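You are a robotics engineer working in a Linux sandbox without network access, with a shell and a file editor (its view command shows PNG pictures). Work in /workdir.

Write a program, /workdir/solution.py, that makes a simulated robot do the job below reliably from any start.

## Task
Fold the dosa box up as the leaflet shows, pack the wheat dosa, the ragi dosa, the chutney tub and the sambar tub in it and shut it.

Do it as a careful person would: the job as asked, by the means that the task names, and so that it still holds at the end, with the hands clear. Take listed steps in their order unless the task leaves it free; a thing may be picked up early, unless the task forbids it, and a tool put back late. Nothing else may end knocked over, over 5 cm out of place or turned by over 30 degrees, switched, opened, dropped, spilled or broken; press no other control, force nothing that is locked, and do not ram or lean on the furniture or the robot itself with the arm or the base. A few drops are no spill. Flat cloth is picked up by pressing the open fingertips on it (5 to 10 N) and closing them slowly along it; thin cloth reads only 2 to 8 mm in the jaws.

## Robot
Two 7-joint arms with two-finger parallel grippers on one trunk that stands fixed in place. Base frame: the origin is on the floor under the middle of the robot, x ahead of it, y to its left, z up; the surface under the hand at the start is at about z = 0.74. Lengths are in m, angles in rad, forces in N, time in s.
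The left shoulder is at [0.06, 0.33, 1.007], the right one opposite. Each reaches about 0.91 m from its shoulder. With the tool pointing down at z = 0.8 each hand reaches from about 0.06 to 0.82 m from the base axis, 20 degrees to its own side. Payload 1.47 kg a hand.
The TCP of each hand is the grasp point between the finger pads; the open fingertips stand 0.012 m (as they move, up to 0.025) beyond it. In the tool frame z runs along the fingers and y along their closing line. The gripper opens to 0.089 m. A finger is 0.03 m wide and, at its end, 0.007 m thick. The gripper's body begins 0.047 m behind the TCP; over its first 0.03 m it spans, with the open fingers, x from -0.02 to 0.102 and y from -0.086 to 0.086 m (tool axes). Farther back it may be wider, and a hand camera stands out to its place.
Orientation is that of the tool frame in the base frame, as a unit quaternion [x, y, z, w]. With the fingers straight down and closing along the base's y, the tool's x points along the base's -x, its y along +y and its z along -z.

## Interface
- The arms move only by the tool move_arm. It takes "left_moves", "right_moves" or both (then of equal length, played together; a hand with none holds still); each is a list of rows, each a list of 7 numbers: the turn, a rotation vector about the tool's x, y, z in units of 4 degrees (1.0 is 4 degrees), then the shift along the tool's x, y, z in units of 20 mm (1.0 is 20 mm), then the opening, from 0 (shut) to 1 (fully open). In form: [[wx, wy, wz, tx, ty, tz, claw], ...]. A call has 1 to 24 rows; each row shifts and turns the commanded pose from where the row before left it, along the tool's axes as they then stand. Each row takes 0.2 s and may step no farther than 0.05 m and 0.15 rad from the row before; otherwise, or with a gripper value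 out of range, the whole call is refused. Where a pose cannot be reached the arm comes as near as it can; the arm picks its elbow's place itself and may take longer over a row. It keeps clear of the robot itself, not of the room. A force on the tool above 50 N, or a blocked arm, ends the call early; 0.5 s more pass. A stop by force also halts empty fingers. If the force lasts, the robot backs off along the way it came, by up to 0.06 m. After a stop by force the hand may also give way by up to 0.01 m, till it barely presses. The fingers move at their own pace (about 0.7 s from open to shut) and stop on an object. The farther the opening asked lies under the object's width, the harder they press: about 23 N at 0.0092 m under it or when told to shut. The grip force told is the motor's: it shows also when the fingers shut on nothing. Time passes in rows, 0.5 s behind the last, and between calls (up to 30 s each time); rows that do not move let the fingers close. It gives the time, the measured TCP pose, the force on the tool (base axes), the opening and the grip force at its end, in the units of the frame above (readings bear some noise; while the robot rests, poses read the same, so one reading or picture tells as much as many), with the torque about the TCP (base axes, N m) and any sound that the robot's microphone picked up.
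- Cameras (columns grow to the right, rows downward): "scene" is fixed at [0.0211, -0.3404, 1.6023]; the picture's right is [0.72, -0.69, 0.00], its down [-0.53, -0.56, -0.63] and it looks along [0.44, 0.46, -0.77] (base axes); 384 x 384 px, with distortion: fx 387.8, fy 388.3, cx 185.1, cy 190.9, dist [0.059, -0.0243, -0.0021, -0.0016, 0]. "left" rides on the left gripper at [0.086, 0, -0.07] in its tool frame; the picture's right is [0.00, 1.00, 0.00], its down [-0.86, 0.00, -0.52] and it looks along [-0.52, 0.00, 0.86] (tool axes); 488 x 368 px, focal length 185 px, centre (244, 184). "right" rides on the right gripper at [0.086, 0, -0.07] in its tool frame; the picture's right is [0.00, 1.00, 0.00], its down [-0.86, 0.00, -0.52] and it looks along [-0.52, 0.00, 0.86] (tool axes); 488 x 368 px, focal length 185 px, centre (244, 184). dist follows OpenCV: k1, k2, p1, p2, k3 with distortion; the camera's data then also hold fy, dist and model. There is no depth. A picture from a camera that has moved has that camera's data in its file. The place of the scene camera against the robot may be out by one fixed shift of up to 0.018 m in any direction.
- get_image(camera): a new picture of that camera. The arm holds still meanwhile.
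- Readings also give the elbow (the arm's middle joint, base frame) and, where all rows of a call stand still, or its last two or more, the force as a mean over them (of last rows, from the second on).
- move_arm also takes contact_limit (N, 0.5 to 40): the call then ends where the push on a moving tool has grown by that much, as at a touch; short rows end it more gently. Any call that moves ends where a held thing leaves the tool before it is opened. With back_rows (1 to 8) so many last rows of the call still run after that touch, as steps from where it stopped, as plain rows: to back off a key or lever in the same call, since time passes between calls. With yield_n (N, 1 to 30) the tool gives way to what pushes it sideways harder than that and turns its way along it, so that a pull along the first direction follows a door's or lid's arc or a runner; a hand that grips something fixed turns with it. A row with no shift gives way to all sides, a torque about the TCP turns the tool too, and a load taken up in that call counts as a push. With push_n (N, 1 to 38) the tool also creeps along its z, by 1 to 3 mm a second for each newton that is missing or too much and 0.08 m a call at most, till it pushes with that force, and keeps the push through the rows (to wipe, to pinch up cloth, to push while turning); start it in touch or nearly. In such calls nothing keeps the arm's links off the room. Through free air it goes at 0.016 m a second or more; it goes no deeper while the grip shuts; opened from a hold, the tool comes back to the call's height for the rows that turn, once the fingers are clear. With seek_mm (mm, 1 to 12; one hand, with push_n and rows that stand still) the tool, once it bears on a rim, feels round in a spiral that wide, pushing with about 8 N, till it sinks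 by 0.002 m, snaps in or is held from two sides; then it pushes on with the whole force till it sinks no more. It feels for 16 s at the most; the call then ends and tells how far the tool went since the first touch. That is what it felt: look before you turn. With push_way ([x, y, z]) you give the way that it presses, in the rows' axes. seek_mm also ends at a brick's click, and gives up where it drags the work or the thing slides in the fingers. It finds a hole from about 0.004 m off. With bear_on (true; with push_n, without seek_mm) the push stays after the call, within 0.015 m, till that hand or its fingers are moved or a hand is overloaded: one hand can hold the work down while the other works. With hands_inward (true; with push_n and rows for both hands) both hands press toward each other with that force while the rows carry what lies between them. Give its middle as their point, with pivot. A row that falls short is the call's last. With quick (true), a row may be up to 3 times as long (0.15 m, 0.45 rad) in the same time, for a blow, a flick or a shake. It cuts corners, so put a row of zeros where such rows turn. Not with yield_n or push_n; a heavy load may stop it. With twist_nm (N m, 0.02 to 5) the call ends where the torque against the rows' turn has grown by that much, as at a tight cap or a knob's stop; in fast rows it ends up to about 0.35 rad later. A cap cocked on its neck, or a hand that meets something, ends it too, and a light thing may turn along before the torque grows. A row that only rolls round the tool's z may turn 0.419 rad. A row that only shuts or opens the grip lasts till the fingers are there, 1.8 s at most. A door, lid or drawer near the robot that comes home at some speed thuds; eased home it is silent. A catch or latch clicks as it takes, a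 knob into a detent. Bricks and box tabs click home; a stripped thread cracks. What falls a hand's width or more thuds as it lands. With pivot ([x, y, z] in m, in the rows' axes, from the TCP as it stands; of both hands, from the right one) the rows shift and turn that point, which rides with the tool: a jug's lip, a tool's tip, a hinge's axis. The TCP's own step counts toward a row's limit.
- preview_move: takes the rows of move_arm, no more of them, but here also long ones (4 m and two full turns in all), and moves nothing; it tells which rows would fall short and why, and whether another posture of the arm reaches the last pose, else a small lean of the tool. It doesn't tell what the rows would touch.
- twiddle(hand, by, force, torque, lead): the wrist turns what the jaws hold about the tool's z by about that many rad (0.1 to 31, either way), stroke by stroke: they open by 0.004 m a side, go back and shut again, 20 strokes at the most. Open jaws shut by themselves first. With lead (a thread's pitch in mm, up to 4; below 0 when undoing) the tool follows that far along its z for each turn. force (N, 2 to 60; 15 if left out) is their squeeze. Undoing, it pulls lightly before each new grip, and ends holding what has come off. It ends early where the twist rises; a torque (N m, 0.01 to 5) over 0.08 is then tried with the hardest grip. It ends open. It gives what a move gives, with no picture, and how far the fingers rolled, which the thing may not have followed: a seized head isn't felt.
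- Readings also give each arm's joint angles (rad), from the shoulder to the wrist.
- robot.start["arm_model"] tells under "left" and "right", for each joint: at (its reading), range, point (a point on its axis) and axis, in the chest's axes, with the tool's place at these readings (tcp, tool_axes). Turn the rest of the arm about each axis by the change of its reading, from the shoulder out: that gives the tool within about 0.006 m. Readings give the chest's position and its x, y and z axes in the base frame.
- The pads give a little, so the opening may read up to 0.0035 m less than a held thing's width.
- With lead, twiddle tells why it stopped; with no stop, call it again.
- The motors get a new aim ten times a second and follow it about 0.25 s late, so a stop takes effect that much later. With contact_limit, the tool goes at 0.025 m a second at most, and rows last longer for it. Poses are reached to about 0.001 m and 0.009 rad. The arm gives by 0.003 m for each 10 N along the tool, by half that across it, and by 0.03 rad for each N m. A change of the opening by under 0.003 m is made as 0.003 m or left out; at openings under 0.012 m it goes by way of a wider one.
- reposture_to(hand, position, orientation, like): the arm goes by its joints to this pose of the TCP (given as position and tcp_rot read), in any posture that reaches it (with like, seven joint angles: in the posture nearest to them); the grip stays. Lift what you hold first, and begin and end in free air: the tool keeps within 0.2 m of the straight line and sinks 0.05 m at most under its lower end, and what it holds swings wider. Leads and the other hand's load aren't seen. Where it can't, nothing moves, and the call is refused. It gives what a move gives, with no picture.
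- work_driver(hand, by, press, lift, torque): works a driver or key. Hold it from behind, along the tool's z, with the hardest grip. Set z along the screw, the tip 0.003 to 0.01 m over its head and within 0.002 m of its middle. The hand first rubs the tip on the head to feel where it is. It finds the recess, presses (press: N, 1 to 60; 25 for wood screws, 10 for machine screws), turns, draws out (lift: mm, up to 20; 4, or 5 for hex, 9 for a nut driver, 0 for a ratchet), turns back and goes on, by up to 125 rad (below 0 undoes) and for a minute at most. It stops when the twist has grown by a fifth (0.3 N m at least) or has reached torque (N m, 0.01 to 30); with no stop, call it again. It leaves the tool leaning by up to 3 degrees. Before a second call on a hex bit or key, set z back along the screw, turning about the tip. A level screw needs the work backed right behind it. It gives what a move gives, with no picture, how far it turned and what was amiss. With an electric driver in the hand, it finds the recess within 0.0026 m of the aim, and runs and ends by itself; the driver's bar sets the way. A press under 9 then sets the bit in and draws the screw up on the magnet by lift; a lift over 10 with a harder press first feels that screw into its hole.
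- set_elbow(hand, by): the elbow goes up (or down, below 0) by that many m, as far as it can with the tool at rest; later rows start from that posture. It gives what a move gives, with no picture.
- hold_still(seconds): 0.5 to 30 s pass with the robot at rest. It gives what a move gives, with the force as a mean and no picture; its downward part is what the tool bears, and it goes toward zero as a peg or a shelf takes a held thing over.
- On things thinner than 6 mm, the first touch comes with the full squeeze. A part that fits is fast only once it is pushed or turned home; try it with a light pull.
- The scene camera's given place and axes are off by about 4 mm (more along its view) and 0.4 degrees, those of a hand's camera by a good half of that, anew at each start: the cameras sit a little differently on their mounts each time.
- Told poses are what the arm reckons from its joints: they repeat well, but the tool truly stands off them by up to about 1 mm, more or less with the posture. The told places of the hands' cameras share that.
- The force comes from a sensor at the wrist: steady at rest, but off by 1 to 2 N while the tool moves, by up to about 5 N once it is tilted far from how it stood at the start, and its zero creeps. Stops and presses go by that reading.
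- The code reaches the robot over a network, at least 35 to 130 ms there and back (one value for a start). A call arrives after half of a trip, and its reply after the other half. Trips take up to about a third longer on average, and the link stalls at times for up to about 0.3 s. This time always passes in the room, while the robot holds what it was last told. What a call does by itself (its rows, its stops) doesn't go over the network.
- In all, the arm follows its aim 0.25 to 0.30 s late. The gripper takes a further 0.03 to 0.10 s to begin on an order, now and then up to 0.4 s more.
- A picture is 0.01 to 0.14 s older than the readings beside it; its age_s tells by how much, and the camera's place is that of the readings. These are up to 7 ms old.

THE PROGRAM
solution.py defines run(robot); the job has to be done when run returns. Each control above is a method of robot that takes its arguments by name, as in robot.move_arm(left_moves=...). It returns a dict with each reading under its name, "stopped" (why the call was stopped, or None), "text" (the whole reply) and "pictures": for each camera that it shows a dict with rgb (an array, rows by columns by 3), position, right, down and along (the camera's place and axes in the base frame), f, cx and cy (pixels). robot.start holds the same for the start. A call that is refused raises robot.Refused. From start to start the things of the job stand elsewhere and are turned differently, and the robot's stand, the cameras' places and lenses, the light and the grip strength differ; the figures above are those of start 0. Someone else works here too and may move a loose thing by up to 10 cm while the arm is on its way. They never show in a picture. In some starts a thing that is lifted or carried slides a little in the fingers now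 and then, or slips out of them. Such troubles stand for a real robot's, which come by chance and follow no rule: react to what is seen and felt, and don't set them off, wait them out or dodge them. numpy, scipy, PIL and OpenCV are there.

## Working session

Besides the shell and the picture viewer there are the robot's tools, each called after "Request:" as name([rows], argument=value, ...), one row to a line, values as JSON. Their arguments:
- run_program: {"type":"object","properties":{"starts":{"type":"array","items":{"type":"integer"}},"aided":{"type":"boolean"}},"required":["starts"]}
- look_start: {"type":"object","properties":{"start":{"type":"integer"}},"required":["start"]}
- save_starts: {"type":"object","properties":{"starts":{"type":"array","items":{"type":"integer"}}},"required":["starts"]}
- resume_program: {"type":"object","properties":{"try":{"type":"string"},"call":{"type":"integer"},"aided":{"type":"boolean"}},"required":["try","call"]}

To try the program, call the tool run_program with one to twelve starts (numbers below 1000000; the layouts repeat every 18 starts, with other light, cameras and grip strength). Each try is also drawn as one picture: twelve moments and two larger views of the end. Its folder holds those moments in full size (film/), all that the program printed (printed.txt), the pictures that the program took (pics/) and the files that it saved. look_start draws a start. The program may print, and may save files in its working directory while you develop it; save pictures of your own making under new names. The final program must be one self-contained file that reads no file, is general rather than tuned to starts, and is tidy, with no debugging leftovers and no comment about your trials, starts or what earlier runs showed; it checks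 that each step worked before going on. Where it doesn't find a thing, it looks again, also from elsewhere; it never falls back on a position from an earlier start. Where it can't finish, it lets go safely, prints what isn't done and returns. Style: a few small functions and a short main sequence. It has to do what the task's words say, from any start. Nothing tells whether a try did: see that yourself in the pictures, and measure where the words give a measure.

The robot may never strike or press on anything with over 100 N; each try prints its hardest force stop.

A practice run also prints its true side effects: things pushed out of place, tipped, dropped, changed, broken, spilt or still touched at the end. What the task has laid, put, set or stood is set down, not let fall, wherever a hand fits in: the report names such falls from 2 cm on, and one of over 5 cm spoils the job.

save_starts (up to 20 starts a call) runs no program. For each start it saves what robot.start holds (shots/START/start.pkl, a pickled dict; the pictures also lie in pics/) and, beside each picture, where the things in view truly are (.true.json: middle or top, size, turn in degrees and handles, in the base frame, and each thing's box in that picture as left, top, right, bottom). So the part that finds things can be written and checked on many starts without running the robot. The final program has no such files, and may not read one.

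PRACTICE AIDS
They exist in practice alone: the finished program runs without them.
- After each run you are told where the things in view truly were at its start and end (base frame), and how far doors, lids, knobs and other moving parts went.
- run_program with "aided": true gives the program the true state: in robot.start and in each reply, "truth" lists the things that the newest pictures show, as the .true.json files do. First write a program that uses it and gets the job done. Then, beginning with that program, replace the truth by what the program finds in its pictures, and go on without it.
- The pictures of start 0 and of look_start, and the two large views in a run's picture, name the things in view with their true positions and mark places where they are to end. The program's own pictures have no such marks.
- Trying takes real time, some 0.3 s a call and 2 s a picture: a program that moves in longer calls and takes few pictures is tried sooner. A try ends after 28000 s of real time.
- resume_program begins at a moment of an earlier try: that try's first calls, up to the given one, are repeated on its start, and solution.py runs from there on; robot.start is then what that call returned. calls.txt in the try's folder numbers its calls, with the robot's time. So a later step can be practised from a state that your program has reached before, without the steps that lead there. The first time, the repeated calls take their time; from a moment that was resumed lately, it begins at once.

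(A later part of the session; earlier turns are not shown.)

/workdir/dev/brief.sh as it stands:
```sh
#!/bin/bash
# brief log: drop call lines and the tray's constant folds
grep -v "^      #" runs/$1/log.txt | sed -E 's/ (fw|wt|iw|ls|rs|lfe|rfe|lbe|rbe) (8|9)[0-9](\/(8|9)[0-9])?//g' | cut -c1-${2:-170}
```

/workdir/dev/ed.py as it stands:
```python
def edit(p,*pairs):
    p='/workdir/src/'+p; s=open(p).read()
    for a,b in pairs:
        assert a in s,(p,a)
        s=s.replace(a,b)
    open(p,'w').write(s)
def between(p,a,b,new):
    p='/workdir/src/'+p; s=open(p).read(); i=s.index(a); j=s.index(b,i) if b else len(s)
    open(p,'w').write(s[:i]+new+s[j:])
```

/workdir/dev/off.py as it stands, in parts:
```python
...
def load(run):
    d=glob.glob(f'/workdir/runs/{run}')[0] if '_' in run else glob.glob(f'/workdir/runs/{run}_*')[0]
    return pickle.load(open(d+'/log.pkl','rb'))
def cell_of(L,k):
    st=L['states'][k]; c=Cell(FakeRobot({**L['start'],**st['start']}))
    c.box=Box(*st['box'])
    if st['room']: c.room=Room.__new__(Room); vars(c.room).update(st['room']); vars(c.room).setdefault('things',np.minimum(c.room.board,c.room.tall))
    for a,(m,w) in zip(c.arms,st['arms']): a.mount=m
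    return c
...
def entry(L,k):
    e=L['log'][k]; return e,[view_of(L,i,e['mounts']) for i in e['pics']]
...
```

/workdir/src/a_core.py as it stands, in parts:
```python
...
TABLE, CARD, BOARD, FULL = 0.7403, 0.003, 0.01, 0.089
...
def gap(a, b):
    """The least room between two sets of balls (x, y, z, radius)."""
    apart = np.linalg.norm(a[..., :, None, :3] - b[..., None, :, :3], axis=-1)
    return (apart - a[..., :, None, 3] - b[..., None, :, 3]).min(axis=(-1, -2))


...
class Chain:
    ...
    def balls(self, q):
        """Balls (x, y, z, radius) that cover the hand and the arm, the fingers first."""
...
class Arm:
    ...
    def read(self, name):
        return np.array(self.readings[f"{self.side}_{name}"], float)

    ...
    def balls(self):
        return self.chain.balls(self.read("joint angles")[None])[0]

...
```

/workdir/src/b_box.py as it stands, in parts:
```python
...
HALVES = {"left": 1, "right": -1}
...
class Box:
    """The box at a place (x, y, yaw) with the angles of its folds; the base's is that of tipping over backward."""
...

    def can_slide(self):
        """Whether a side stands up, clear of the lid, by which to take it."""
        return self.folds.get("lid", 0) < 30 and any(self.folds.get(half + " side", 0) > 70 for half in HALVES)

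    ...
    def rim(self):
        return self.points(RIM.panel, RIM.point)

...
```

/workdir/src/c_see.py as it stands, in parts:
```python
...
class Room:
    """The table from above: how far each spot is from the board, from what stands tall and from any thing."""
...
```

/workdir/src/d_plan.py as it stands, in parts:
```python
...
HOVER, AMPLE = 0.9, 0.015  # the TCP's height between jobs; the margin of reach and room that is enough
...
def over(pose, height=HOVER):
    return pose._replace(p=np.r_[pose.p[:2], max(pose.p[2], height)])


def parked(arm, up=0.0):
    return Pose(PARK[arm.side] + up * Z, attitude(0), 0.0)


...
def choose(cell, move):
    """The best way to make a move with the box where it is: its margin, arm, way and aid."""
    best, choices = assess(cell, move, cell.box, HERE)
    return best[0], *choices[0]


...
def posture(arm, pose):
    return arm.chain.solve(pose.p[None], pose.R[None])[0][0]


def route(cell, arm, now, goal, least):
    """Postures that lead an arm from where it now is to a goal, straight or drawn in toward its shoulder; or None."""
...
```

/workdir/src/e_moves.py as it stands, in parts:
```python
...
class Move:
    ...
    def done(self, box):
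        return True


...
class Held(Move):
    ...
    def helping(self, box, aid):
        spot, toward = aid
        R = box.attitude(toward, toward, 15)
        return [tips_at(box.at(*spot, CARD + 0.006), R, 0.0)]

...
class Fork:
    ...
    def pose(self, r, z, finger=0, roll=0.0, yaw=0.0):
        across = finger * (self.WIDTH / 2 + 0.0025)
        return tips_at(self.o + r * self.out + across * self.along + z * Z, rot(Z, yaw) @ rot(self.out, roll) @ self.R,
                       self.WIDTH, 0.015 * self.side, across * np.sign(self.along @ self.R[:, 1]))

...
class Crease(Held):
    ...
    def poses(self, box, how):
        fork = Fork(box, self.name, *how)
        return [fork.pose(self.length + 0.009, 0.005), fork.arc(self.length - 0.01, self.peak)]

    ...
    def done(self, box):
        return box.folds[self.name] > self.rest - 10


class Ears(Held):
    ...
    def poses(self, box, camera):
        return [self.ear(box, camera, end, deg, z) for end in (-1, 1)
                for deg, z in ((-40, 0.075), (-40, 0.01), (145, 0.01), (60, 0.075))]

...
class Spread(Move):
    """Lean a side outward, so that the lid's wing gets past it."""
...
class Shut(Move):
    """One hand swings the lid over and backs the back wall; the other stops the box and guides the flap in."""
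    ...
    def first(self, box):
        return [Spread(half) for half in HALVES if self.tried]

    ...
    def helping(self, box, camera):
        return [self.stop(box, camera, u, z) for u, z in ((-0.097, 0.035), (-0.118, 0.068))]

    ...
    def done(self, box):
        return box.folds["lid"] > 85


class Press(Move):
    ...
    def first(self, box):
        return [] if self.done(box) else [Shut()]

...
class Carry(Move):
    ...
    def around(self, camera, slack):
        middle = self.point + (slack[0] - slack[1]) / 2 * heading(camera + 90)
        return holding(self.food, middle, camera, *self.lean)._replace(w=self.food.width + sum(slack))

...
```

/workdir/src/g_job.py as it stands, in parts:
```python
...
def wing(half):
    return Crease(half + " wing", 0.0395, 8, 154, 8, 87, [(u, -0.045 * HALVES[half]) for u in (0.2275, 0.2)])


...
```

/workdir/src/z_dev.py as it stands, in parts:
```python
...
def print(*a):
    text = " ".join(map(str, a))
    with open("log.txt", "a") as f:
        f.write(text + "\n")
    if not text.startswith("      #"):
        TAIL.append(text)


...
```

Request:
resume_program(try="061_start235", call=481, aided=true)

```text
start 235: the program ran to its end; ended at 1079 s after 88 calls; force stops 0; side effects: none; picture: runs/064_start235/film.png
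truly, at the start (base frame, m): dosa box middle [0.571, 0.182, 0.741], turned 8.0 degrees; wheat dosa middle [0.756, -0.179, 0.765], turned 103.0 degrees; dosa box inside top [0.571, 0.184, 0.743], turned 8.0 degrees; ragi dosa middle [0.688, -0.191, 0.765], turned 98.0 degrees; chutney tub middle [0.603, -0.252, 0.767], turned 100.0 degrees; sambar tub middle [0.587, -0.164, 0.767], turned 100.0 degrees; dosa box left side middle [0.447, 0.165, 0.741], turned to 0.0 degrees (shut 90.0, open 0.0); dosa box left front ear middle [0.463, 0.053, 0.741], turned to -0.0 degrees (shut 90.0, open 0.0); dosa box front wall middle [0.587, 0.072, 0.741], turned to -0.0 degrees (shut 90.0, open 0.0); dosa box left back ear middle [0.432, 0.274, 0.741], turned to 0.0 degrees (shut 90.0, open 0.0); dosa box wall top middle [0.59, 0.045, 0.741], turned to -0.0 degrees (shut 90.0, open 0.0); dosa box inner wall middle [0.594, 0.019, 0.741], turned to -0.0 degrees (shut 90.0, open 0.0); parts board middle [0.664, -0.196, 0.745], turned 100.0 degrees; dosa box back wall middle [0.556, 0.292, 0.741], turned to -0.0 degrees (shut 90.0, open 0.0); dosa box right side middle [0.696, 0.2, 0.741], turned to 0.0 degrees (shut 90.0, open 0.0); dosa box left lid wing middle [0.426, 0.383, 0.741], turned to 0.0 degrees (shut 90.0, open 0.0)
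truly, at the end (base frame, m): dosa box inside top [0.485, -0.01, 0.743], turned 1.0 degrees; dosa box wall top middle [0.486, -0.095, 0.789], turned to 91.0 degrees (shut 90.0, open 0.0); dosa box lid middle [0.485, -0.007, 0.787], turned to 91.2 degrees (shut 90.0, open 0.0); dosa box lid flap middle [0.486, -0.088, 0.765], turned to 89.0 degrees (shut 90.0, open 0.0); dosa box inner wall middle [0.486, -0.091, 0.766], turned to 88.2 degrees (shut 90.0, open 0.0); dosa box front wall middle [0.486, -0.098, 0.766], turned to 89.4 degrees (shut 90.0, open 0.0); dosa box left lid wing middle [0.388, -0.011, 0.769], turned to 87.9 degrees (shut 90.0, open 0.0); dosa box left side middle [0.383, -0.013, 0.766], turned to 89.3 degrees (shut 90.0, open 0.0); dosa box right side middle [0.587, -0.01, 0.766], turned to 89.3 degrees (shut 90.0, open 0.0); dosa box back wall middle [0.484, 0.075, 0.766], turned to 90.3 degrees (shut 90.0, open 0.0); parts board middle [0.664, -0.196, 0.745], turned 100.0 degrees
truly, parts that move: dosa box left side turns from 90 (shut) to 0 (open) degrees: 0 at the start, 0 to 90.6 on the way, 89.3 at the end; dosa box left front ear turns from 90 (shut) to 0 (open) degrees: -0 at the start, -0 to -0 on the way, -0 at the end; dosa box front wall turns from 90 (shut) to 0 (open) degrees: -0 at the start, -0 to 89.4 on the way, 89.4 at the end; dosa box left back ear turns from 90 (shut) to 0 (open) degrees: 0 at the start, 0 to 90 on the way, 89.8 at the end; dosa box wall top turns from 90 (shut) to 0 (open) degrees: -0 at the start, -0 to 91 on the way, 91 at the end; dosa box inner wall turns from 90 (shut) to 0 (open) degrees: -0 at the start, -0 to 88.2 on the way, 88.2 at the end; dosa box back wall turns from 90 (shut) to 0 (open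) degrees: -0 at the start, -0 to 90.5 on the way, 90.3 at the end; dosa box right side turns from 90 (shut) to 0 (open) degrees: 0 at the start, 0 to 91.5 on the way, 89.3 at the end
== finished (#569 t1078) mounts [array([ 1.9,  2.8,  1.4, -3.2, -0.4, -6.8]), array([-1. , -2.7,  0.1,  4.1, -4.3, -1.3])]
```

```bash
cd /workdir && d=$(ls runs | tail -1); echo $d; sed -E 's/ (fw|wt|iw|lfe|rfe|lbe|rbe) (8|9)[0-9](\/(8|9)[0-9])?//g' runs/$d/log.txt | grep -v "^      #" | cut -c1-160
```

```text
064_start235
== 4 shut the lid (#481 t0)
  #485 t914 track[0] (0.487 0.038 87.1) err [-1.5  2.6 -0.9] TIP 0 bw 31 l -2/-2 f 64/64 ls 90/91 lw 92/88 rs 90/92 rw 90/87
  #489 t918 track[1] (0.488 0.038 87.2) err [-1.   2.4 -0.8] TIP 0 bw 33 l -4/-2 f 65/64 ls 90/91 lw 90/88 rs 90/92 rw 90/87
 > Shut : left -90 aid 180  (#489)
  #492 t920 track[2] (0.488 0.039 87.2) err [-0.4  2.4 -0.8] TIP 0 bw 34 l -6/-2 f 65/64 ls 90/91 lw 88/88 rs 90/92 rw 90/87
  #508 t956 track[3] (0.485 -0.009 91.4) err [-1.5  1.9  0.4] TIP 0 bw 56/38 l 8/17 f 60/64 ls 90/91 lw 88/88 rs 90/91 rw 87/86
  #514 t971 track[4] (0.485 -0.008 91.4) err [-0.9  2.2  0.4] TIP 0 bw 49/38 l 5/17 f 60/64 ls 90/91 lw 89/88 rs 90 rw 90/86
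  #517 t973 track[5] (0.485 -0.008 91.4) err [-0.7  2.2  0.4] TIP 0 bw 48/38 l 6/17 f 60/64 ls 90/91 lw 89/88 rs 90 rw 91/86
 > Spread : left (1, 180) aid None  (#517)
  #524 t987 track[6] (0.481 -0.007 91.4) err [ 0.8  3.1 -0.6] TIP 0 bw 47/38 l 7/17 f 60/64 ls 90/89 lw 90/88 rs 90 rw 91
  #527 t990 track[7] (0.483 -0.007 91.0) err [ 0.6  0.7 -1. ] TIP 0 bw 46/38 l 7/17 f 60/64 ls 90 lw 91/88 rs 90/91 rw 88/86
 > Spread : left (-1, 180) aid None  (#527)
  #534 t1003 track[8] (0.486 -0.006 90.2) err [ 0.7 -0.2  0.2] TIP 0 bw 45/38 l 7/17 f 60/64 ls 90 lw 91 rs 90/89 rw 88/86
  #540 t1010 track[9] (0.485 -0.008 90.8) err [-1.5  0.8  0.8] TIP 0 bw 45 l 8/17 f 63/64 ls 90/89 lw 92/88 rs 90/89 rw 85/86
 > Shut : left -90 aid 180  (#540)
  #543 t1014 track[10] (0.485 -0.007 90.7) err [-0.5  1.1  0.7] TIP 0 bw 44 l 9/17 f 65/64 ls 90/89 lw 92 rs 90/89 rw 85
  #560 t1055 track[11] (0.484 -0.012 90.7) err [ 0.3  0.5 -0.3] TIP 0 bw 85 l 89/91 f 88/89 ls 90/89 lw 88/88 rs 90/89 rw 87/88
  #564 t1071 track[12] (0.485 -0.011 90.5) err [ 0.6  0.4 -0.5] TIP 0 bw 87/90 l 89/91 f 88/89 ls 90/89 lw 88/88 rs 90/89 rw 87/88
 > Press : left 180 aid None  (#564)
  #569 t1078 track[13] (0.485 -0.011 90.5) err [ 0.9  0.3 -0.5] TIP 0 bw 90/90 l 92/91 f 88/89 ls 90/89 lw 88/88 rs 90/89 rw 87/88
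== finished (#569 t1078) mounts [array([ 1.9,  2.8,  1.4, -3.2, -0.4, -6.8]), array([-1. , -2.7,  0.1,  4.1, -4.3, -1.3])]
```

```bash
cd /workdir && cat > /tmp/e.py <<'EOF'
exec(open('/workdir/dev/ed.py').read())
edit('b_box.py',('''    def can_slide(self):''','''    def is_shut(self):
        return self.folds.get("back wall", 0) + self.folds.get("lid", 0) > 150

    def can_slide(self):'''),
('return self.folds.get("lid", 0) < 30 and any','return not self.is_shut() and any'))
edit('e_moves.py',('return box.folds["lid"] > 85','return box.is_shut()'),
('return [] if self.done(box) else [Shut()]','return [] if box.is_shut() else [Shut()]'),
('return [Spread(half) for half in HALVES if self.tried]','return [Spread(half) for half in HALVES if self.tried and not box.is_shut()]'))
EOF
python3 /tmp/e.py; dev/brief.sh 061_start225 | grep -B3 -A5 "no free way"; grep -h -B2 -A2 "50 N\|force" runs/061_start225/log.txt runs/061_start232/log.txt | cut -c1-200 | head -20
```

```text
  #196 t414 track[26] (0.417 0.384 -60.9) err [ 0.3 -0.7  0.1]
 > Tip : left (1, 0) aid None  (#196)
  #207 t436 track[27] (0.415 0.384 -60.9)  TIP 39 bw 39/40
Trying again: the arms find no free way
  #217 t457 survey[28] (0.416 0.383 -61.2)  TIP 39 bw 39/40 lw 0
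  #221 t475 track[29] (0.416 0.384 -61.2) err [-0.  -0.8  0.2] TIP 40/40 bw 40/40 lw 0/0
 > Crease left wing: left (False, 0) aid ((0.2275, -0.045), 315)  (#221)
  #225 t480 track[30] (0.416 0.384 -61.1) err [ 0.1 -0.5  0.3] TIP 40/40 bw 40/40 lw 0/0
  #240 t509 track[31] (0.414 0.383 -61.2) err [-0.6 -1.3  0.2] TIP 38/39 bw 38/39 lw 90/90
      #161 l [-71.    0.4  35.1] [-4.7 -0.2  8.7] w 34.3 g 5.0 o [ 1.  2. 31.]
      #162 l [-82.   -0.1  36.5] [ 2.8  1.4 -8.7] w 13.3 g 16.9 o [-1. -2. 35.]
   #163 stopped in row 1 (right hand): the force on the tool passed its limit at 50 N (the readings are from after the stop); the commanded pose is now the measured one
      #163 l [-82.1  -0.1  36.2] [ 0.6 -0.3 -0.2] w 16.0 g 0.0 o [-0. -1. -0.]
      #164 r [ 38.7 -42.9  29.5] [-2.2  0.1 32. ] w 0.0 g 22.0 o [ 0. -0. -0.]
--
      #166 l [-71.7   0.4  32.8] [-1.4 -0.5  2.8] w 33.2 g 3.5 o [ 0.  0. 33.]
      #167 l [-82.3   0.2  35.5] [ 2.9 -0.8 -8.4] w 12.1 g 11.2 o [-0. -0. 34.]
   #168 stopped in row 1 (right hand): the force on the tool passed its limit at 50 N (the readings are from after the stop); the commanded pose is now the measured one
      #168 l [-82.4   0.1  36. ] [-0.1 -0.1  0.2] w 13.9 g 0.2 o [ 0. -1.  2.]
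      #169 r [ 39.4 -43.   30.6] [-4.  -0.6 33.1] w 0.0 g 21.0 o [-0. -0.  0.]
```

```bash
cd /workdir && cat > /tmp/v.py <<'EOF'
exec(open('/workdir/dev/off.py').read())
for run,k,ks in (('061_start225',27,25),('059_start194',27,24)):
    L=load(run); e,vs=entry(L,k); c=cell_of(L,2)
    ks=max(i for i in range(k) if L['log'][i]['tag']=='survey')
    e0,v0=entry(L,ks); c.room=Room(v0,Box(*e0['post']),c.room); c.box=Box(*e['post'])
    c.arms[0].readings.update(L['pics'][e['pics'][-1]]['readings'])
    for a in c.arms: a.aim=a.pose()
    m=wing('left'); mg,arm,how,aid=choose(c,m); print(run,mg,arm.side,how,aid)
    height=max(HOVER,c.box.rim()[:,2].max()+.05)
    goals={arm:m.poses(c.box,how)[0],arm.other:m.helping(c.box,aid)[0]}
    G={a:posture(a,over(p,height)) for a,p in goals.items()}
    S={a:posture(a,over(a.aim,height)) for a in c.arms}
    print(' final gap',gap(*[a.chain.balls(q[None])[0] for a,q in G.items()]))
    for a in c.arms:
        print(' ',a.side,'now',a.read('joint angles').round(2),'goal',G[a].round(2), a.aim.p.round(2), goals[a].p.round(2))
        for name,o in (('other now',S[a.other]),('other goal',G[a.other]),('other parked',posture(a.other,parked(a.other)))):
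            others=a.other.chain.balls(o[None])[0]
            path=np.linspace(S[a],G[a],30); balls=a.chain.balls(path)
            room=[gap(balls, others), np.min(balls[:, :7, 2] - balls[:, :7, 3], axis=1) - TABLE - 0.05,gap(balls, c.box.balls()), c.room.around(balls)]
            print('    ',name,[(round(r[0],3),round(r.min(),3),round(r[-1],3)) for r in room], route(c,a,{a:S[a],a.other:o},G[a],-.02) is not None)
EOF
OMP_NUM_THREADS=1 python3 /tmp/v.py | sed 's/np.float64//g'
```

```text
061_start225 0.01849780421660087 left (False, 0) ((0.2275, -0.045), 315)
 final gap 0.07268051356947441
  left now [-0.14  0.06 -0.04  2.18  0.12  0.87 -1.32] goal [0.11 0.5  0.   1.45 0.   1.19 0.62] [0.52 0.4  0.9 ] [0.67 0.26 0.77]
     other now [((0.52), (0.452), (0.452)), ((0.112), (0.112), (0.112)), ((0.041), (0.041), (0.162)), ((0.049), (-0.016), (0.022))] False
     other goal [((0.124), (0.073), (0.073)), ((0.112), (0.112), (0.112)), ((0.041), (0.041), (0.162)), ((0.049), (-0.016), (0.022))] False
     other parked [((0.52), (0.452), (0.452)), ((0.112), (0.112), (0.112)), ((0.041), (0.041), (0.162)), ((0.049), (-0.016), (0.022))] False
  right now [ 0.12 -0.43  0.03  2.45  0.01  1.13  0.13] goal [0.82 0.45 0.   1.6  0.16 0.86 2.58] [ 0.4  -0.28  0.97] [0.48 0.16 0.77]
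     other now [((0.52), (0.124), (0.124)), ((0.145), (0.112), (0.112)), ((0.382), (0.163), (0.163)), ((0.035), (0.035), (0.225))] True
     other goal [((0.452), (0.073), (0.073)), ((0.145), (0.112), (0.112)), ((0.382), (0.163), (0.163)), ((0.035), (0.035), (0.225))] True
     other parked [((0.481), (0.241), (0.241)), ((0.145), (0.112), (0.112)), ((0.382), (0.163), (0.163)), ((0.035), (0.035), (0.225))] True
059_start194 0.02230551397723293 left (False, 0) ((0.2275, -0.045), 315)
 final gap 0.10773302145169958
  left now [-0.5  -0.59 -0.02  2.57 -0.01  1.17 -0.51] goal [0.35 0.78 0.   1.   0.   1.36 1.26] [0.32 0.48 0.97] [0.69 0.1  0.77]
     other now [((0.317), (0.075), (0.075)), ((0.145), (0.108), (0.108)), ((0.268), (0.158), (0.158)), ((0.035), (-0.135), (0.051))] False
     other goal [((0.465), (0.108), (0.108)), ((0.145), (0.108), (0.108)), ((0.268), (0.158), (0.158)), ((0.035), (-0.135), (0.051))] False
     other parked [((0.482), (0.335), (0.335)), ((0.145), (0.108), (0.108)), ((0.268), (0.158), (0.158)), ((0.035), (-0.135), (0.051))] False
  right now [ 0.76  0.07  0.09  2.16 -0.12  0.91  1.58] goal [0.39 0.31 0.   1.77 0.3  1.01 1.68] [0.38 0.01 0.9 ] [ 0.57 -0.07  0.77]
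     other now [((0.317), (0.317), (0.465)), ((0.108), (0.108), (0.108)), ((0.041), (0.041), (0.16)), ((0.259), (0.23), (0.23))] True
     other goal [((0.075), (0.073), (0.108)), ((0.108), (0.108), (0.108)), ((0.041), (0.041), (0.16)), ((0.259), (0.23), (0.23))] True
     other parked [((0.317), (0.317), (0.465)), ((0.108), (0.108), (0.108)), ((0.041), (0.041), (0.16)), ((0.259), (0.23), (0.23))] True
```

```bash
cd /workdir && ls src dev && wc -l src/*.py && cat build.py
```

```text
dev:
agree_test.py
bear_stat.py
brief.sh
ed.py
food_test.py
geo.py
jumps.py
kin.py
lay.py
model.py
mont.py
motion.py
moved.py
off.py
plan_test.py
prim.py
s1.py
scan_test.py
shut.py
start0.py
t1.py
t10.py
t11.py
t12.py
t13.py
t14.py
t15.py
t16.py
t17.py
t18.py
t19.py
t2.py
t20.py
t21.py
t22.py
t23.py
t24.py
t25.py
t26.py
t27.py
t28.py
t29.py
t3.py
t30.py
t4.py
t5.py
t6.py
t7.py
t8.py
t9.py
track_test.py
trav.py
wings.py

src:
a_core.py
b_box.py
c_see.py
d_plan.py
e_moves.py
g_job.py
z_dev.py
  243 src/a_core.py
   98 src/b_box.py
  335 src/c_see.py
  188 src/d_plan.py
  592 src/e_moves.py
  318 src/g_job.py
  191 src/z_dev.py
 1965 total
#!/usr/bin/env python
"""build.py final | build.py [cheat] [verbose] [last=K] [from=RUN:K]"""
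import sys,glob,pickle,zlib,base64
a=sys.argv[1:]; kv=dict(x.split('=') for x in a if '=' in x)
s=''.join(open(f).read() for f in sorted(glob.glob('/workdir/src/[a-m]_*.py')))
if 'final' not in a:
    state,first=None,0
    if 'from' in kv:
        r,first=kv['from'].split(':'); first=int(first)
        d=glob.glob(f'/workdir/runs/{r}' if '_' in r else f'/workdir/runs/{r}_*')[0]
        st=pickle.load(open(glob.glob(d+'/**/log.pkl',recursive=True)[0],'rb'))['states'][first]
        if 'at' in kv:
            k,n=map(int,kv['at'].split(':')); LL=pickle.load(open(d+'/log.pkl','rb'))
            st={**st,'box':LL['log'][k]['post'],'n':n}
        state=base64.b64encode(zlib.compress(pickle.dumps(st))).decode(); print('resume',d.split('/')[-1],'call',st['n'])
    s+=f"\n\nCHEAT, VERBOSE, FIRST, LAST = {'cheat' in a}, {'verbose' in a}, {first}, {kv.get('last',99)}\nSTATE = {state!r}\n"+open('/workdir/src/z_dev.py').read()
if 'script' in kv: s+='\n\n'+open(kv['script']).read()
open('/workdir/solution.py','w').write(s)
compile(s,'solution.py','exec')
```

```bash
cd /workdir && cat src/a_core.py src/b_box.py
```

```text
"""Fold the dosa box as its leaflet shows, pack the two dosas and the two tubs, and shut it.

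Box axes: u runs from the front wall toward the lid, v to its left, z up from the table.
Lengths are in metres; angles are in degrees, except those of the joints.
"""
import re
from collections import namedtuple
from contextlib import suppress
from itertools import product

import cv2
import numpy as np
from scipy.ndimage import distance_transform_edt, map_coordinates
from scipy.optimize import least_squares
from scipy.spatial.transform import Rotation as Rot

TABLE, CARD, BOARD, FULL = 0.7403, 0.003, 0.01, 0.089
X, Y, Z = np.eye(3)
LEVEL = X + Y

Pose = namedtuple("Pose", "p R w", defaults=(None, None, None))  # TCP, tool axes, opening
STAY = Pose()


class Trouble(Exception):
    """A step did not go as it should."""


# ---------------------------------------------------------------- geometry

def unit(v):
    return v / np.maximum(np.linalg.norm(v, axis=-1, keepdims=True), 1e-12)


def sin(deg):
    return np.sin(np.radians(deg))


def cos(deg):
    return np.cos(np.radians(deg))


def heading(deg):
    return np.array([cos(deg), sin(deg), 0.0])


def rot(axis, deg):
    x, y, z = axis
    K = np.array([[0, -z, y], [z, 0, -x], [-y, x, 0]])
    return np.eye(3) + np.multiply.outer(sin(deg), K) + np.multiply.outer(1 - cos(deg), K @ K)


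def attitude(camera, lean_to=0.0, lean=0.0):
    """Fingers down, the camera's side toward one heading, the wrist leaning toward another."""
    return rot(heading(lean_to + 90), lean) @ rot(Z, camera) @ rot(X, 180)


def tip(w):
    """How far the fingertips stand beyond the TCP at this opening."""
    return np.sqrt(0.055 ** 2 - (w / 2 - 0.0089) ** 2) - 0.03004


def tips_at(point, R, w, x=0.0, y=0.0):
    """The pose that puts a spot (x, y) of the fingertips' plane on a point."""
    return Pose(point - R @ [x, y, tip(w)], R, w)


def gap(a, b):
    """The least room between two sets of balls (x, y, z, radius)."""
    apart = np.linalg.norm(a[..., :, None, :3] - b[..., None, :, :3], axis=-1)
    return (apart - a[..., :, None, 3] - b[..., None, :, 3]).min(axis=(-1, -2))


# ---------------------------------------------------------------- the arms

class Chain:
    """An arm's geometry; all methods take many postures at once."""

    HAND = np.array([(0, 0, 0, 0.035), (0, 0.035, -0.06, 0.04), (0, -0.035, -0.06, 0.04),
                     (0, 0, -0.115, 0.06), (0.08, 0, -0.08, 0.04), (0.045, 0, -0.13, 0.035),
                     (0, 0, -0.2, 0.058)])
    LINKS = ((0, 3, 0.065, 4), (3, 4, 0.06, 7), (4, 6, 0.06, 2))

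    def __init__(self, start, side):
        model, chest = start["arm_model"][side], np.array(start["chest axes"])
        points = np.array(model["point"] + [model["tcp"]]) @ chest + start["chest position"]
        self.shoulder, self.links = points[0], np.diff(points, axis=0)
        self.axes = unit(np.array(model["axis"]) @ chest)
        self.tool = (np.array(model["tool_axes"]) @ chest).T
        self.at, self.range = np.array(model["at"]), np.array(model["range"])
        self.span = np.linalg.norm(np.diff(points[[0, 3, 4]], axis=0), axis=1).sum()

    def forward(self, q):
        """The joints' places with the TCP as the last, the joints' axes and the tool's axes."""
        R = np.tile(np.eye(3), (len(q), 1, 1))
        points, axes = [R[:, 0] * 0 + self.shoulder], []
        for axis, link, angle in zip(self.axes, self.links, np.degrees(q - self.at).T):
            axes.append(R @ axis)
            R = R @ rot(axis, angle)
            points.append(points[-1] + R @ link)
        return np.stack(points, 1), np.stack(axes, 1), R @ self.tool

    def solve(self, p, R):
        """Postures with the elbow on top, and how far each is from the arm's limits."""
        sense, moved = np.sign(self.axes[0, 2]), [0, 1, 3, 4, 5, 6]
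        bearing = np.arctan2(*(p - self.shoulder).T[1::-1])
        q = np.tile([0, 0.3, 0, 1.5, 0, 1.2, 0], (len(p), 1))
        q[:, 0], q[:, 6] = sense * bearing, sense * (bearing - np.arctan2(R[:, 1, 0], R[:, 0, 0]))
        for _ in range(10):
            points, axes, tool = self.forward(q)
            miss = np.c_[p - points[:, 7], 0.15 * np.cross(tool, R, axis=1).sum(2)]
            J = np.concatenate([np.cross(axes, points[:, 7:] - points[:, :7]), 0.3 * axes], 2)[:, moved]
            change = np.linalg.solve(J @ J.transpose(0, 2, 1) + 2e-4 * np.eye(6), J @ miss[..., None])[..., 0]
            q[:, moved] += change / np.maximum(1, np.abs(change).max(1, keepdims=True) / 0.5)
            q[:, 3] = np.clip(q[:, 3], 0.5, 3.1)
        q = (q + np.pi) % (2 * np.pi) - np.pi
        angles = np.c_[q - self.range[:, 0], self.range[:, 1] - q, q[:, 5] - 0.2].min(1)
        stretch = self.span - 0.015 - np.linalg.norm(points[:, 4] - self.shoulder, axis=1)
        return q, np.minimum(0.15 * angles - 0.01, stretch) - 10 * np.linalg.norm(miss, axis=1)

    def balls(self, q):
        """Balls (x, y, z, radius) that cover the hand and the arm, the fingers first."""
        points, _, tool = self.forward(q)
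        parts = [(points[:, 7] + tool @ ball[:3], ball[3]) for ball in self.HAND]
        parts += [(points[:, a] + t * (points[:, b] - points[:, a]), radius)
                  for a, b, radius, n in self.LINKS for t in np.linspace(0, 1, n)]
        parts += [(points[:, 0] - down * Z, 0.07) for down in (0.1, 0.2)]
        return np.stack([np.c_[p, np.full(len(q), radius)] for p, radius in parts], 1)


def rows_of(start, way, step):
    """The poses, one for each row, that lead through these waypoints."""
    poses = [start]
    for goal in way:
        now = poses[-1]
        goal = Pose(*(a if b is None else b for a, b in zip(now, goal)))
        turn = Rot.from_matrix(now.R.T @ goal.R).as_rotvec()
        n = max(1, int(np.ceil(max(np.linalg.norm(goal.p - now.p) / step, np.linalg.norm(turn) / 0.14) - 1e-6)))
        poses += [Pose(now.p + t * (goal.p - now.p), now.R @ Rot.from_rotvec(t * turn).as_matrix(),
                       now.w + t * (goal.w - now.w)) for t in np.arange(1, n + 1) / n]
    return poses[1:]


def row(a, b):
    turn = Rot.from_matrix(a.R.T @ b.R).as_rotvec(degrees=True)
    return np.r_[turn / 4, a.R.T @ (b.p - a.p) / 0.02, np.clip(b.w / FULL, 0, 1)].tolist()


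class Arm:
    """One arm with its hand. Both arms share one dict of the newest readings."""

    def __init__(self, robot, readings, side):
        self.robot, self.readings, self.side = robot, readings, side
        self.chain = Chain(robot.start, side)
        self.aim = self.pose()
        self.give, self.slips, self.bumps = None, 0, []
        self.mount, self.white = np.zeros(6), None
        self.other = None

    def read(self, name):
        return np.array(self.readings[f"{self.side}_{name}"], float)

    def pose(self):
        return Pose(self.read("position"), Rot.from_quat(self.read("tcp_rot")).as_matrix(),
                    float(self.read("grip_width")))

    def force(self):
        return self.read("ft_force")

    def balls(self):
        return self.chain.balls(self.read("joint angles")[None])[0]

    def call(self, control, **arguments):
        try:
            reply = getattr(self.robot, control)(**arguments)
        except self.robot.Refused as refusal:
            raise Trouble(f"the robot refused a call ({refusal})") from refusal
        clicks = "".join(re.findall(r"heard:.*", reply["text"])).count("click")
        self.readings.update(reply, clicks=self.readings.get("clicks", 0) + clicks)
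        return self.readings

    def wait(self, seconds):
        self.call("hold_still", seconds=seconds)

    def sync(self):
        self.aim = self.pose()._replace(w=self.aim.w)

    def run(self, *way, step=0.04, carrying=False, **options):
        """Move through the waypoints; gives the reason if the move ended early."""
        poses = rows_of(self.aim, way, step)
        while poses:
            part = poses[:24]
            rows = [row(a, b) for a, b in zip([self.aim] + part, part)]
            reply = self.call("move_arm", **{self.side + "_moves": rows}, **options)
            self.aim = part[-1]
            why = reply["stopped"] or ("a row fell short" if "short" in reply["text"] else None)
            if why:
                self.sync()
                self.slips += "left the tool" in why
                if carrying or "left the tool" not in why:
                    return why
                done = max(int(re.search(r"row (\d+)", why).group(1)) - 1, 0)
                poses = rows_of(self.aim, poses[done:], step * 1.01)
            else:
                poses = poses[24:]
        return None

    def go(self, *way, **options):
        """Move through the waypoints, all of them."""
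        why = self.run(*way, **options)
        if why:
            raise Trouble(f"the {self.side} hand was held up: {why}")

    def reposture(self, q):
        if np.abs(q - self.read("joint angles")).max() > 0.03:
            points, _, tool = self.chain.forward(q[None])
            self.call("reposture_to", hand=self.side, position=points[0, 7].tolist(),
                      orientation=Rot.from_matrix(tool[0]).as_quat().tolist(), like=q.tolist())
            self.sync()

    def by(self, *shifts, **options):
        self.go(*[Pose(self.aim.p + shift) for shift in shifts], **options)

    def bear(self, against):
        """Press the card onto the table and keep pressing, braced against a push on it."""
        p, R, _ = self.aim
        slant = (0.42 * unit((self.chain.shoulder - p) * LEVEL) - 0.2 * R[:, 2]) * LEVEL - Z
        self.give = -0.011 * slant
        self.go(*[STAY] * 8, push_n=33 / np.linalg.norm(slant), push_way=list(R.T @ unit(slant)), bear_on=True)
        for _ in range(3):
            off = (self.force() - against) * LEVEL
            if np.linalg.norm(off) < 2.5 and self.force()[2] > 25:
                break
            self.give -= 0.0004 * off
            self.go(Pose(self.aim.p + 0.0004 * off), STAY, STAY, push_n=33, push_way=list(R.T @ -Z), bear_on=True)

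    def unbear(self):
        """Ease off the way the arm has given, so that the card stays where it is."""
        if self.give is not None:
            give, self.give = self.give, None
            self.sync()
            self.by(give / 2, give, give + 0.004 * Z, give + 0.05 * Z, step=0.02)
            self.sync()


# ---------------------------------------------------------------- the box

Panel = namedtuple("Panel", "parent hinge out outline")  # as it lies in the flat blank
SIDE, END, WALL = 0.1015, 0.0865, 0.048  # the base's half width and half length, the walls' height
HALVES = {"left": 1, "right": -1}


def mirrored(*corners):
    return [*corners, *[(u, -v) for u, v in corners[::-1]]]


PANELS = {
    "base": Panel(None, (END, 0), 180, mirrored((-END, SIDE), (END, SIDE))),
    "front wall": Panel("base", (-END, 0), 180, mirrored((-0.1345, SIDE), (-END, SIDE))),
    "wall top": Panel("front wall", (-0.1345, 0), 180, mirrored((-0.1415, 0.0985), (-0.1345, 0.0985))),
    "inner wall": Panel("wall top", (-0.1415, 0), 180, mirrored(
        (-0.1877, 0.039), (-0.1905, 0.04), (-0.1905, 0.072), (-0.1877, 0.073), (-0.1877, 0.0962), (-0.1415, 0.0985))),
    "back wall": Panel("base", (END, 0), 0, mirrored((END, SIDE), (0.1345, SIDE))),
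    "lid": Panel("back wall", (0.1345, 0), 0, mirrored((0.1345, 0.0965), (0.297, 0.0965))),
    "flap": Panel("lid", (0.297, 0), 0, mirrored((0.297, 0.0925), (0.3375, 0.0805))),
}
for half, g in HALVES.items():
    for name, parent, hinge, out, outline in (
            ("side", "base", (0, SIDE), 90, ((-0.0835, SIDE), (0.083, SIDE), (0.083, 0.15), (-0.0835, 0.15))),
            ("front ear", half + " side", (-0.0835, 0), 180,
             ((-0.0835, 0.105), (-0.1425, 0.105), (-0.1425, 0.138), (-0.1225, 0.148), (-0.0835, 0.148))),
            ("back ear", half + " side", (0.083, 0), 0,
             ((0.083, 0.105), (0.138, 0.105), (0.138, 0.138), (0.118, 0.148), (0.083, 0.148))),
            ("wing", "lid", (0.2275, 0.0965), 90,
             ((0.14, 0.0965), (0.147, 0.1125), (0.16, 0.125), (0.181, 0.1365), (0.277, 0.1365), (0.292, 0.0965)))):
        PANELS[f"{half} {name}"] = Panel(parent, (hinge[0], g * hinge[1]), g * out, [(u, g * v) for u, v in outline])


class Box:
    """The box at a place (x, y, yaw) with the angles of its folds; the base's is that of tipping over backward."""

    def __init__(self, place=(0, 0, 0), folds=()):
        self.place, self.folds = np.array(place, float), dict(folds)
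        self.o, self.R = np.r_[self.place[:2], TABLE], rot(Z, self.place[2])

    def at(self, u, v, z):
        return self.o + self.R @ [u, v, z]

    def attitude(self, camera, lean_to=0.0, lean=0.0):
        return self.R @ attitude(camera, lean_to, lean)

    def folded(self, folds):
        return Box(self.place, {**self.folds, **dict(folds)})

    def is_shut(self):
        return self.folds.get("back wall", 0) + self.folds.get("lid", 0) > 150

    def can_slide(self):
        """Whether a side stands up, clear of the lid, by which to take it."""
        return not self.is_shut() and any(self.folds.get(half + " side", 0) > 70 for half in HALVES)

    def frames(self):
        """For each panel the turn and the shift that take it from the flat blank to where it is."""
        frames = {None: (self.R, self.o)}
        for name, panel in PANELS.items():
            R, shift = frames[panel.parent]
            turn = rot(heading(panel.out - 90), self.folds[name]) if self.folds.get(name) else np.eye(3)
            hinge = np.r_[panel.hinge, CARD / 2]
            frames[name] = R @ turn, shift + R @ (hinge - turn @ hinge)
        return frames

    def points(self, panels, flat):
        """Where points of the flat blank are, each on the panel of that number."""
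        turns, shifts = map(np.array, zip(*list(self.frames().values())[1:]))
        return np.einsum("nij,nj->ni", turns[panels], flat) + shifts[panels]

    def rim(self):
        return self.points(RIM.panel, RIM.point)

    def front_edge(self):
        """Points along the base's front crease, as it lies on the table."""
        return np.array([self.at(-END, v, 0) for v in np.linspace(-SIDE, SIDE, 31)])

    def balls(self):
        return np.c_[self.rim()[::3], np.zeros(len(RIM.panel[::3]))]


def sample_rims():
    """Points round each panel: its number, the point, the rim's direction and whether it is a cut edge."""
    samples = []
    for number, (name, panel) in enumerate(PANELS.items()):
        corners = np.c_[panel.outline, np.full(len(panel.outline), CARD / 2)]
        creases = [p for other, p in PANELS.items() if other == name != "base" or p.parent == name]
        for a, b in zip(corners, np.roll(corners, -1, 0)):
            cut = all(np.abs(([a, b] - np.r_[p.hinge, 0]) @ heading(p.out)).max() > 0.001 for p in creases)
            n = max(1, round(np.linalg.norm(b - a) / 0.007))
            samples += [(number, a + (k + 0.5) / n * (b - a), unit(b - a), cut) for k in range(n)]
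    return namedtuple("Rim", "panel point along cut")(*map(np.array, zip(*samples)))


RIM = sample_rims()
```

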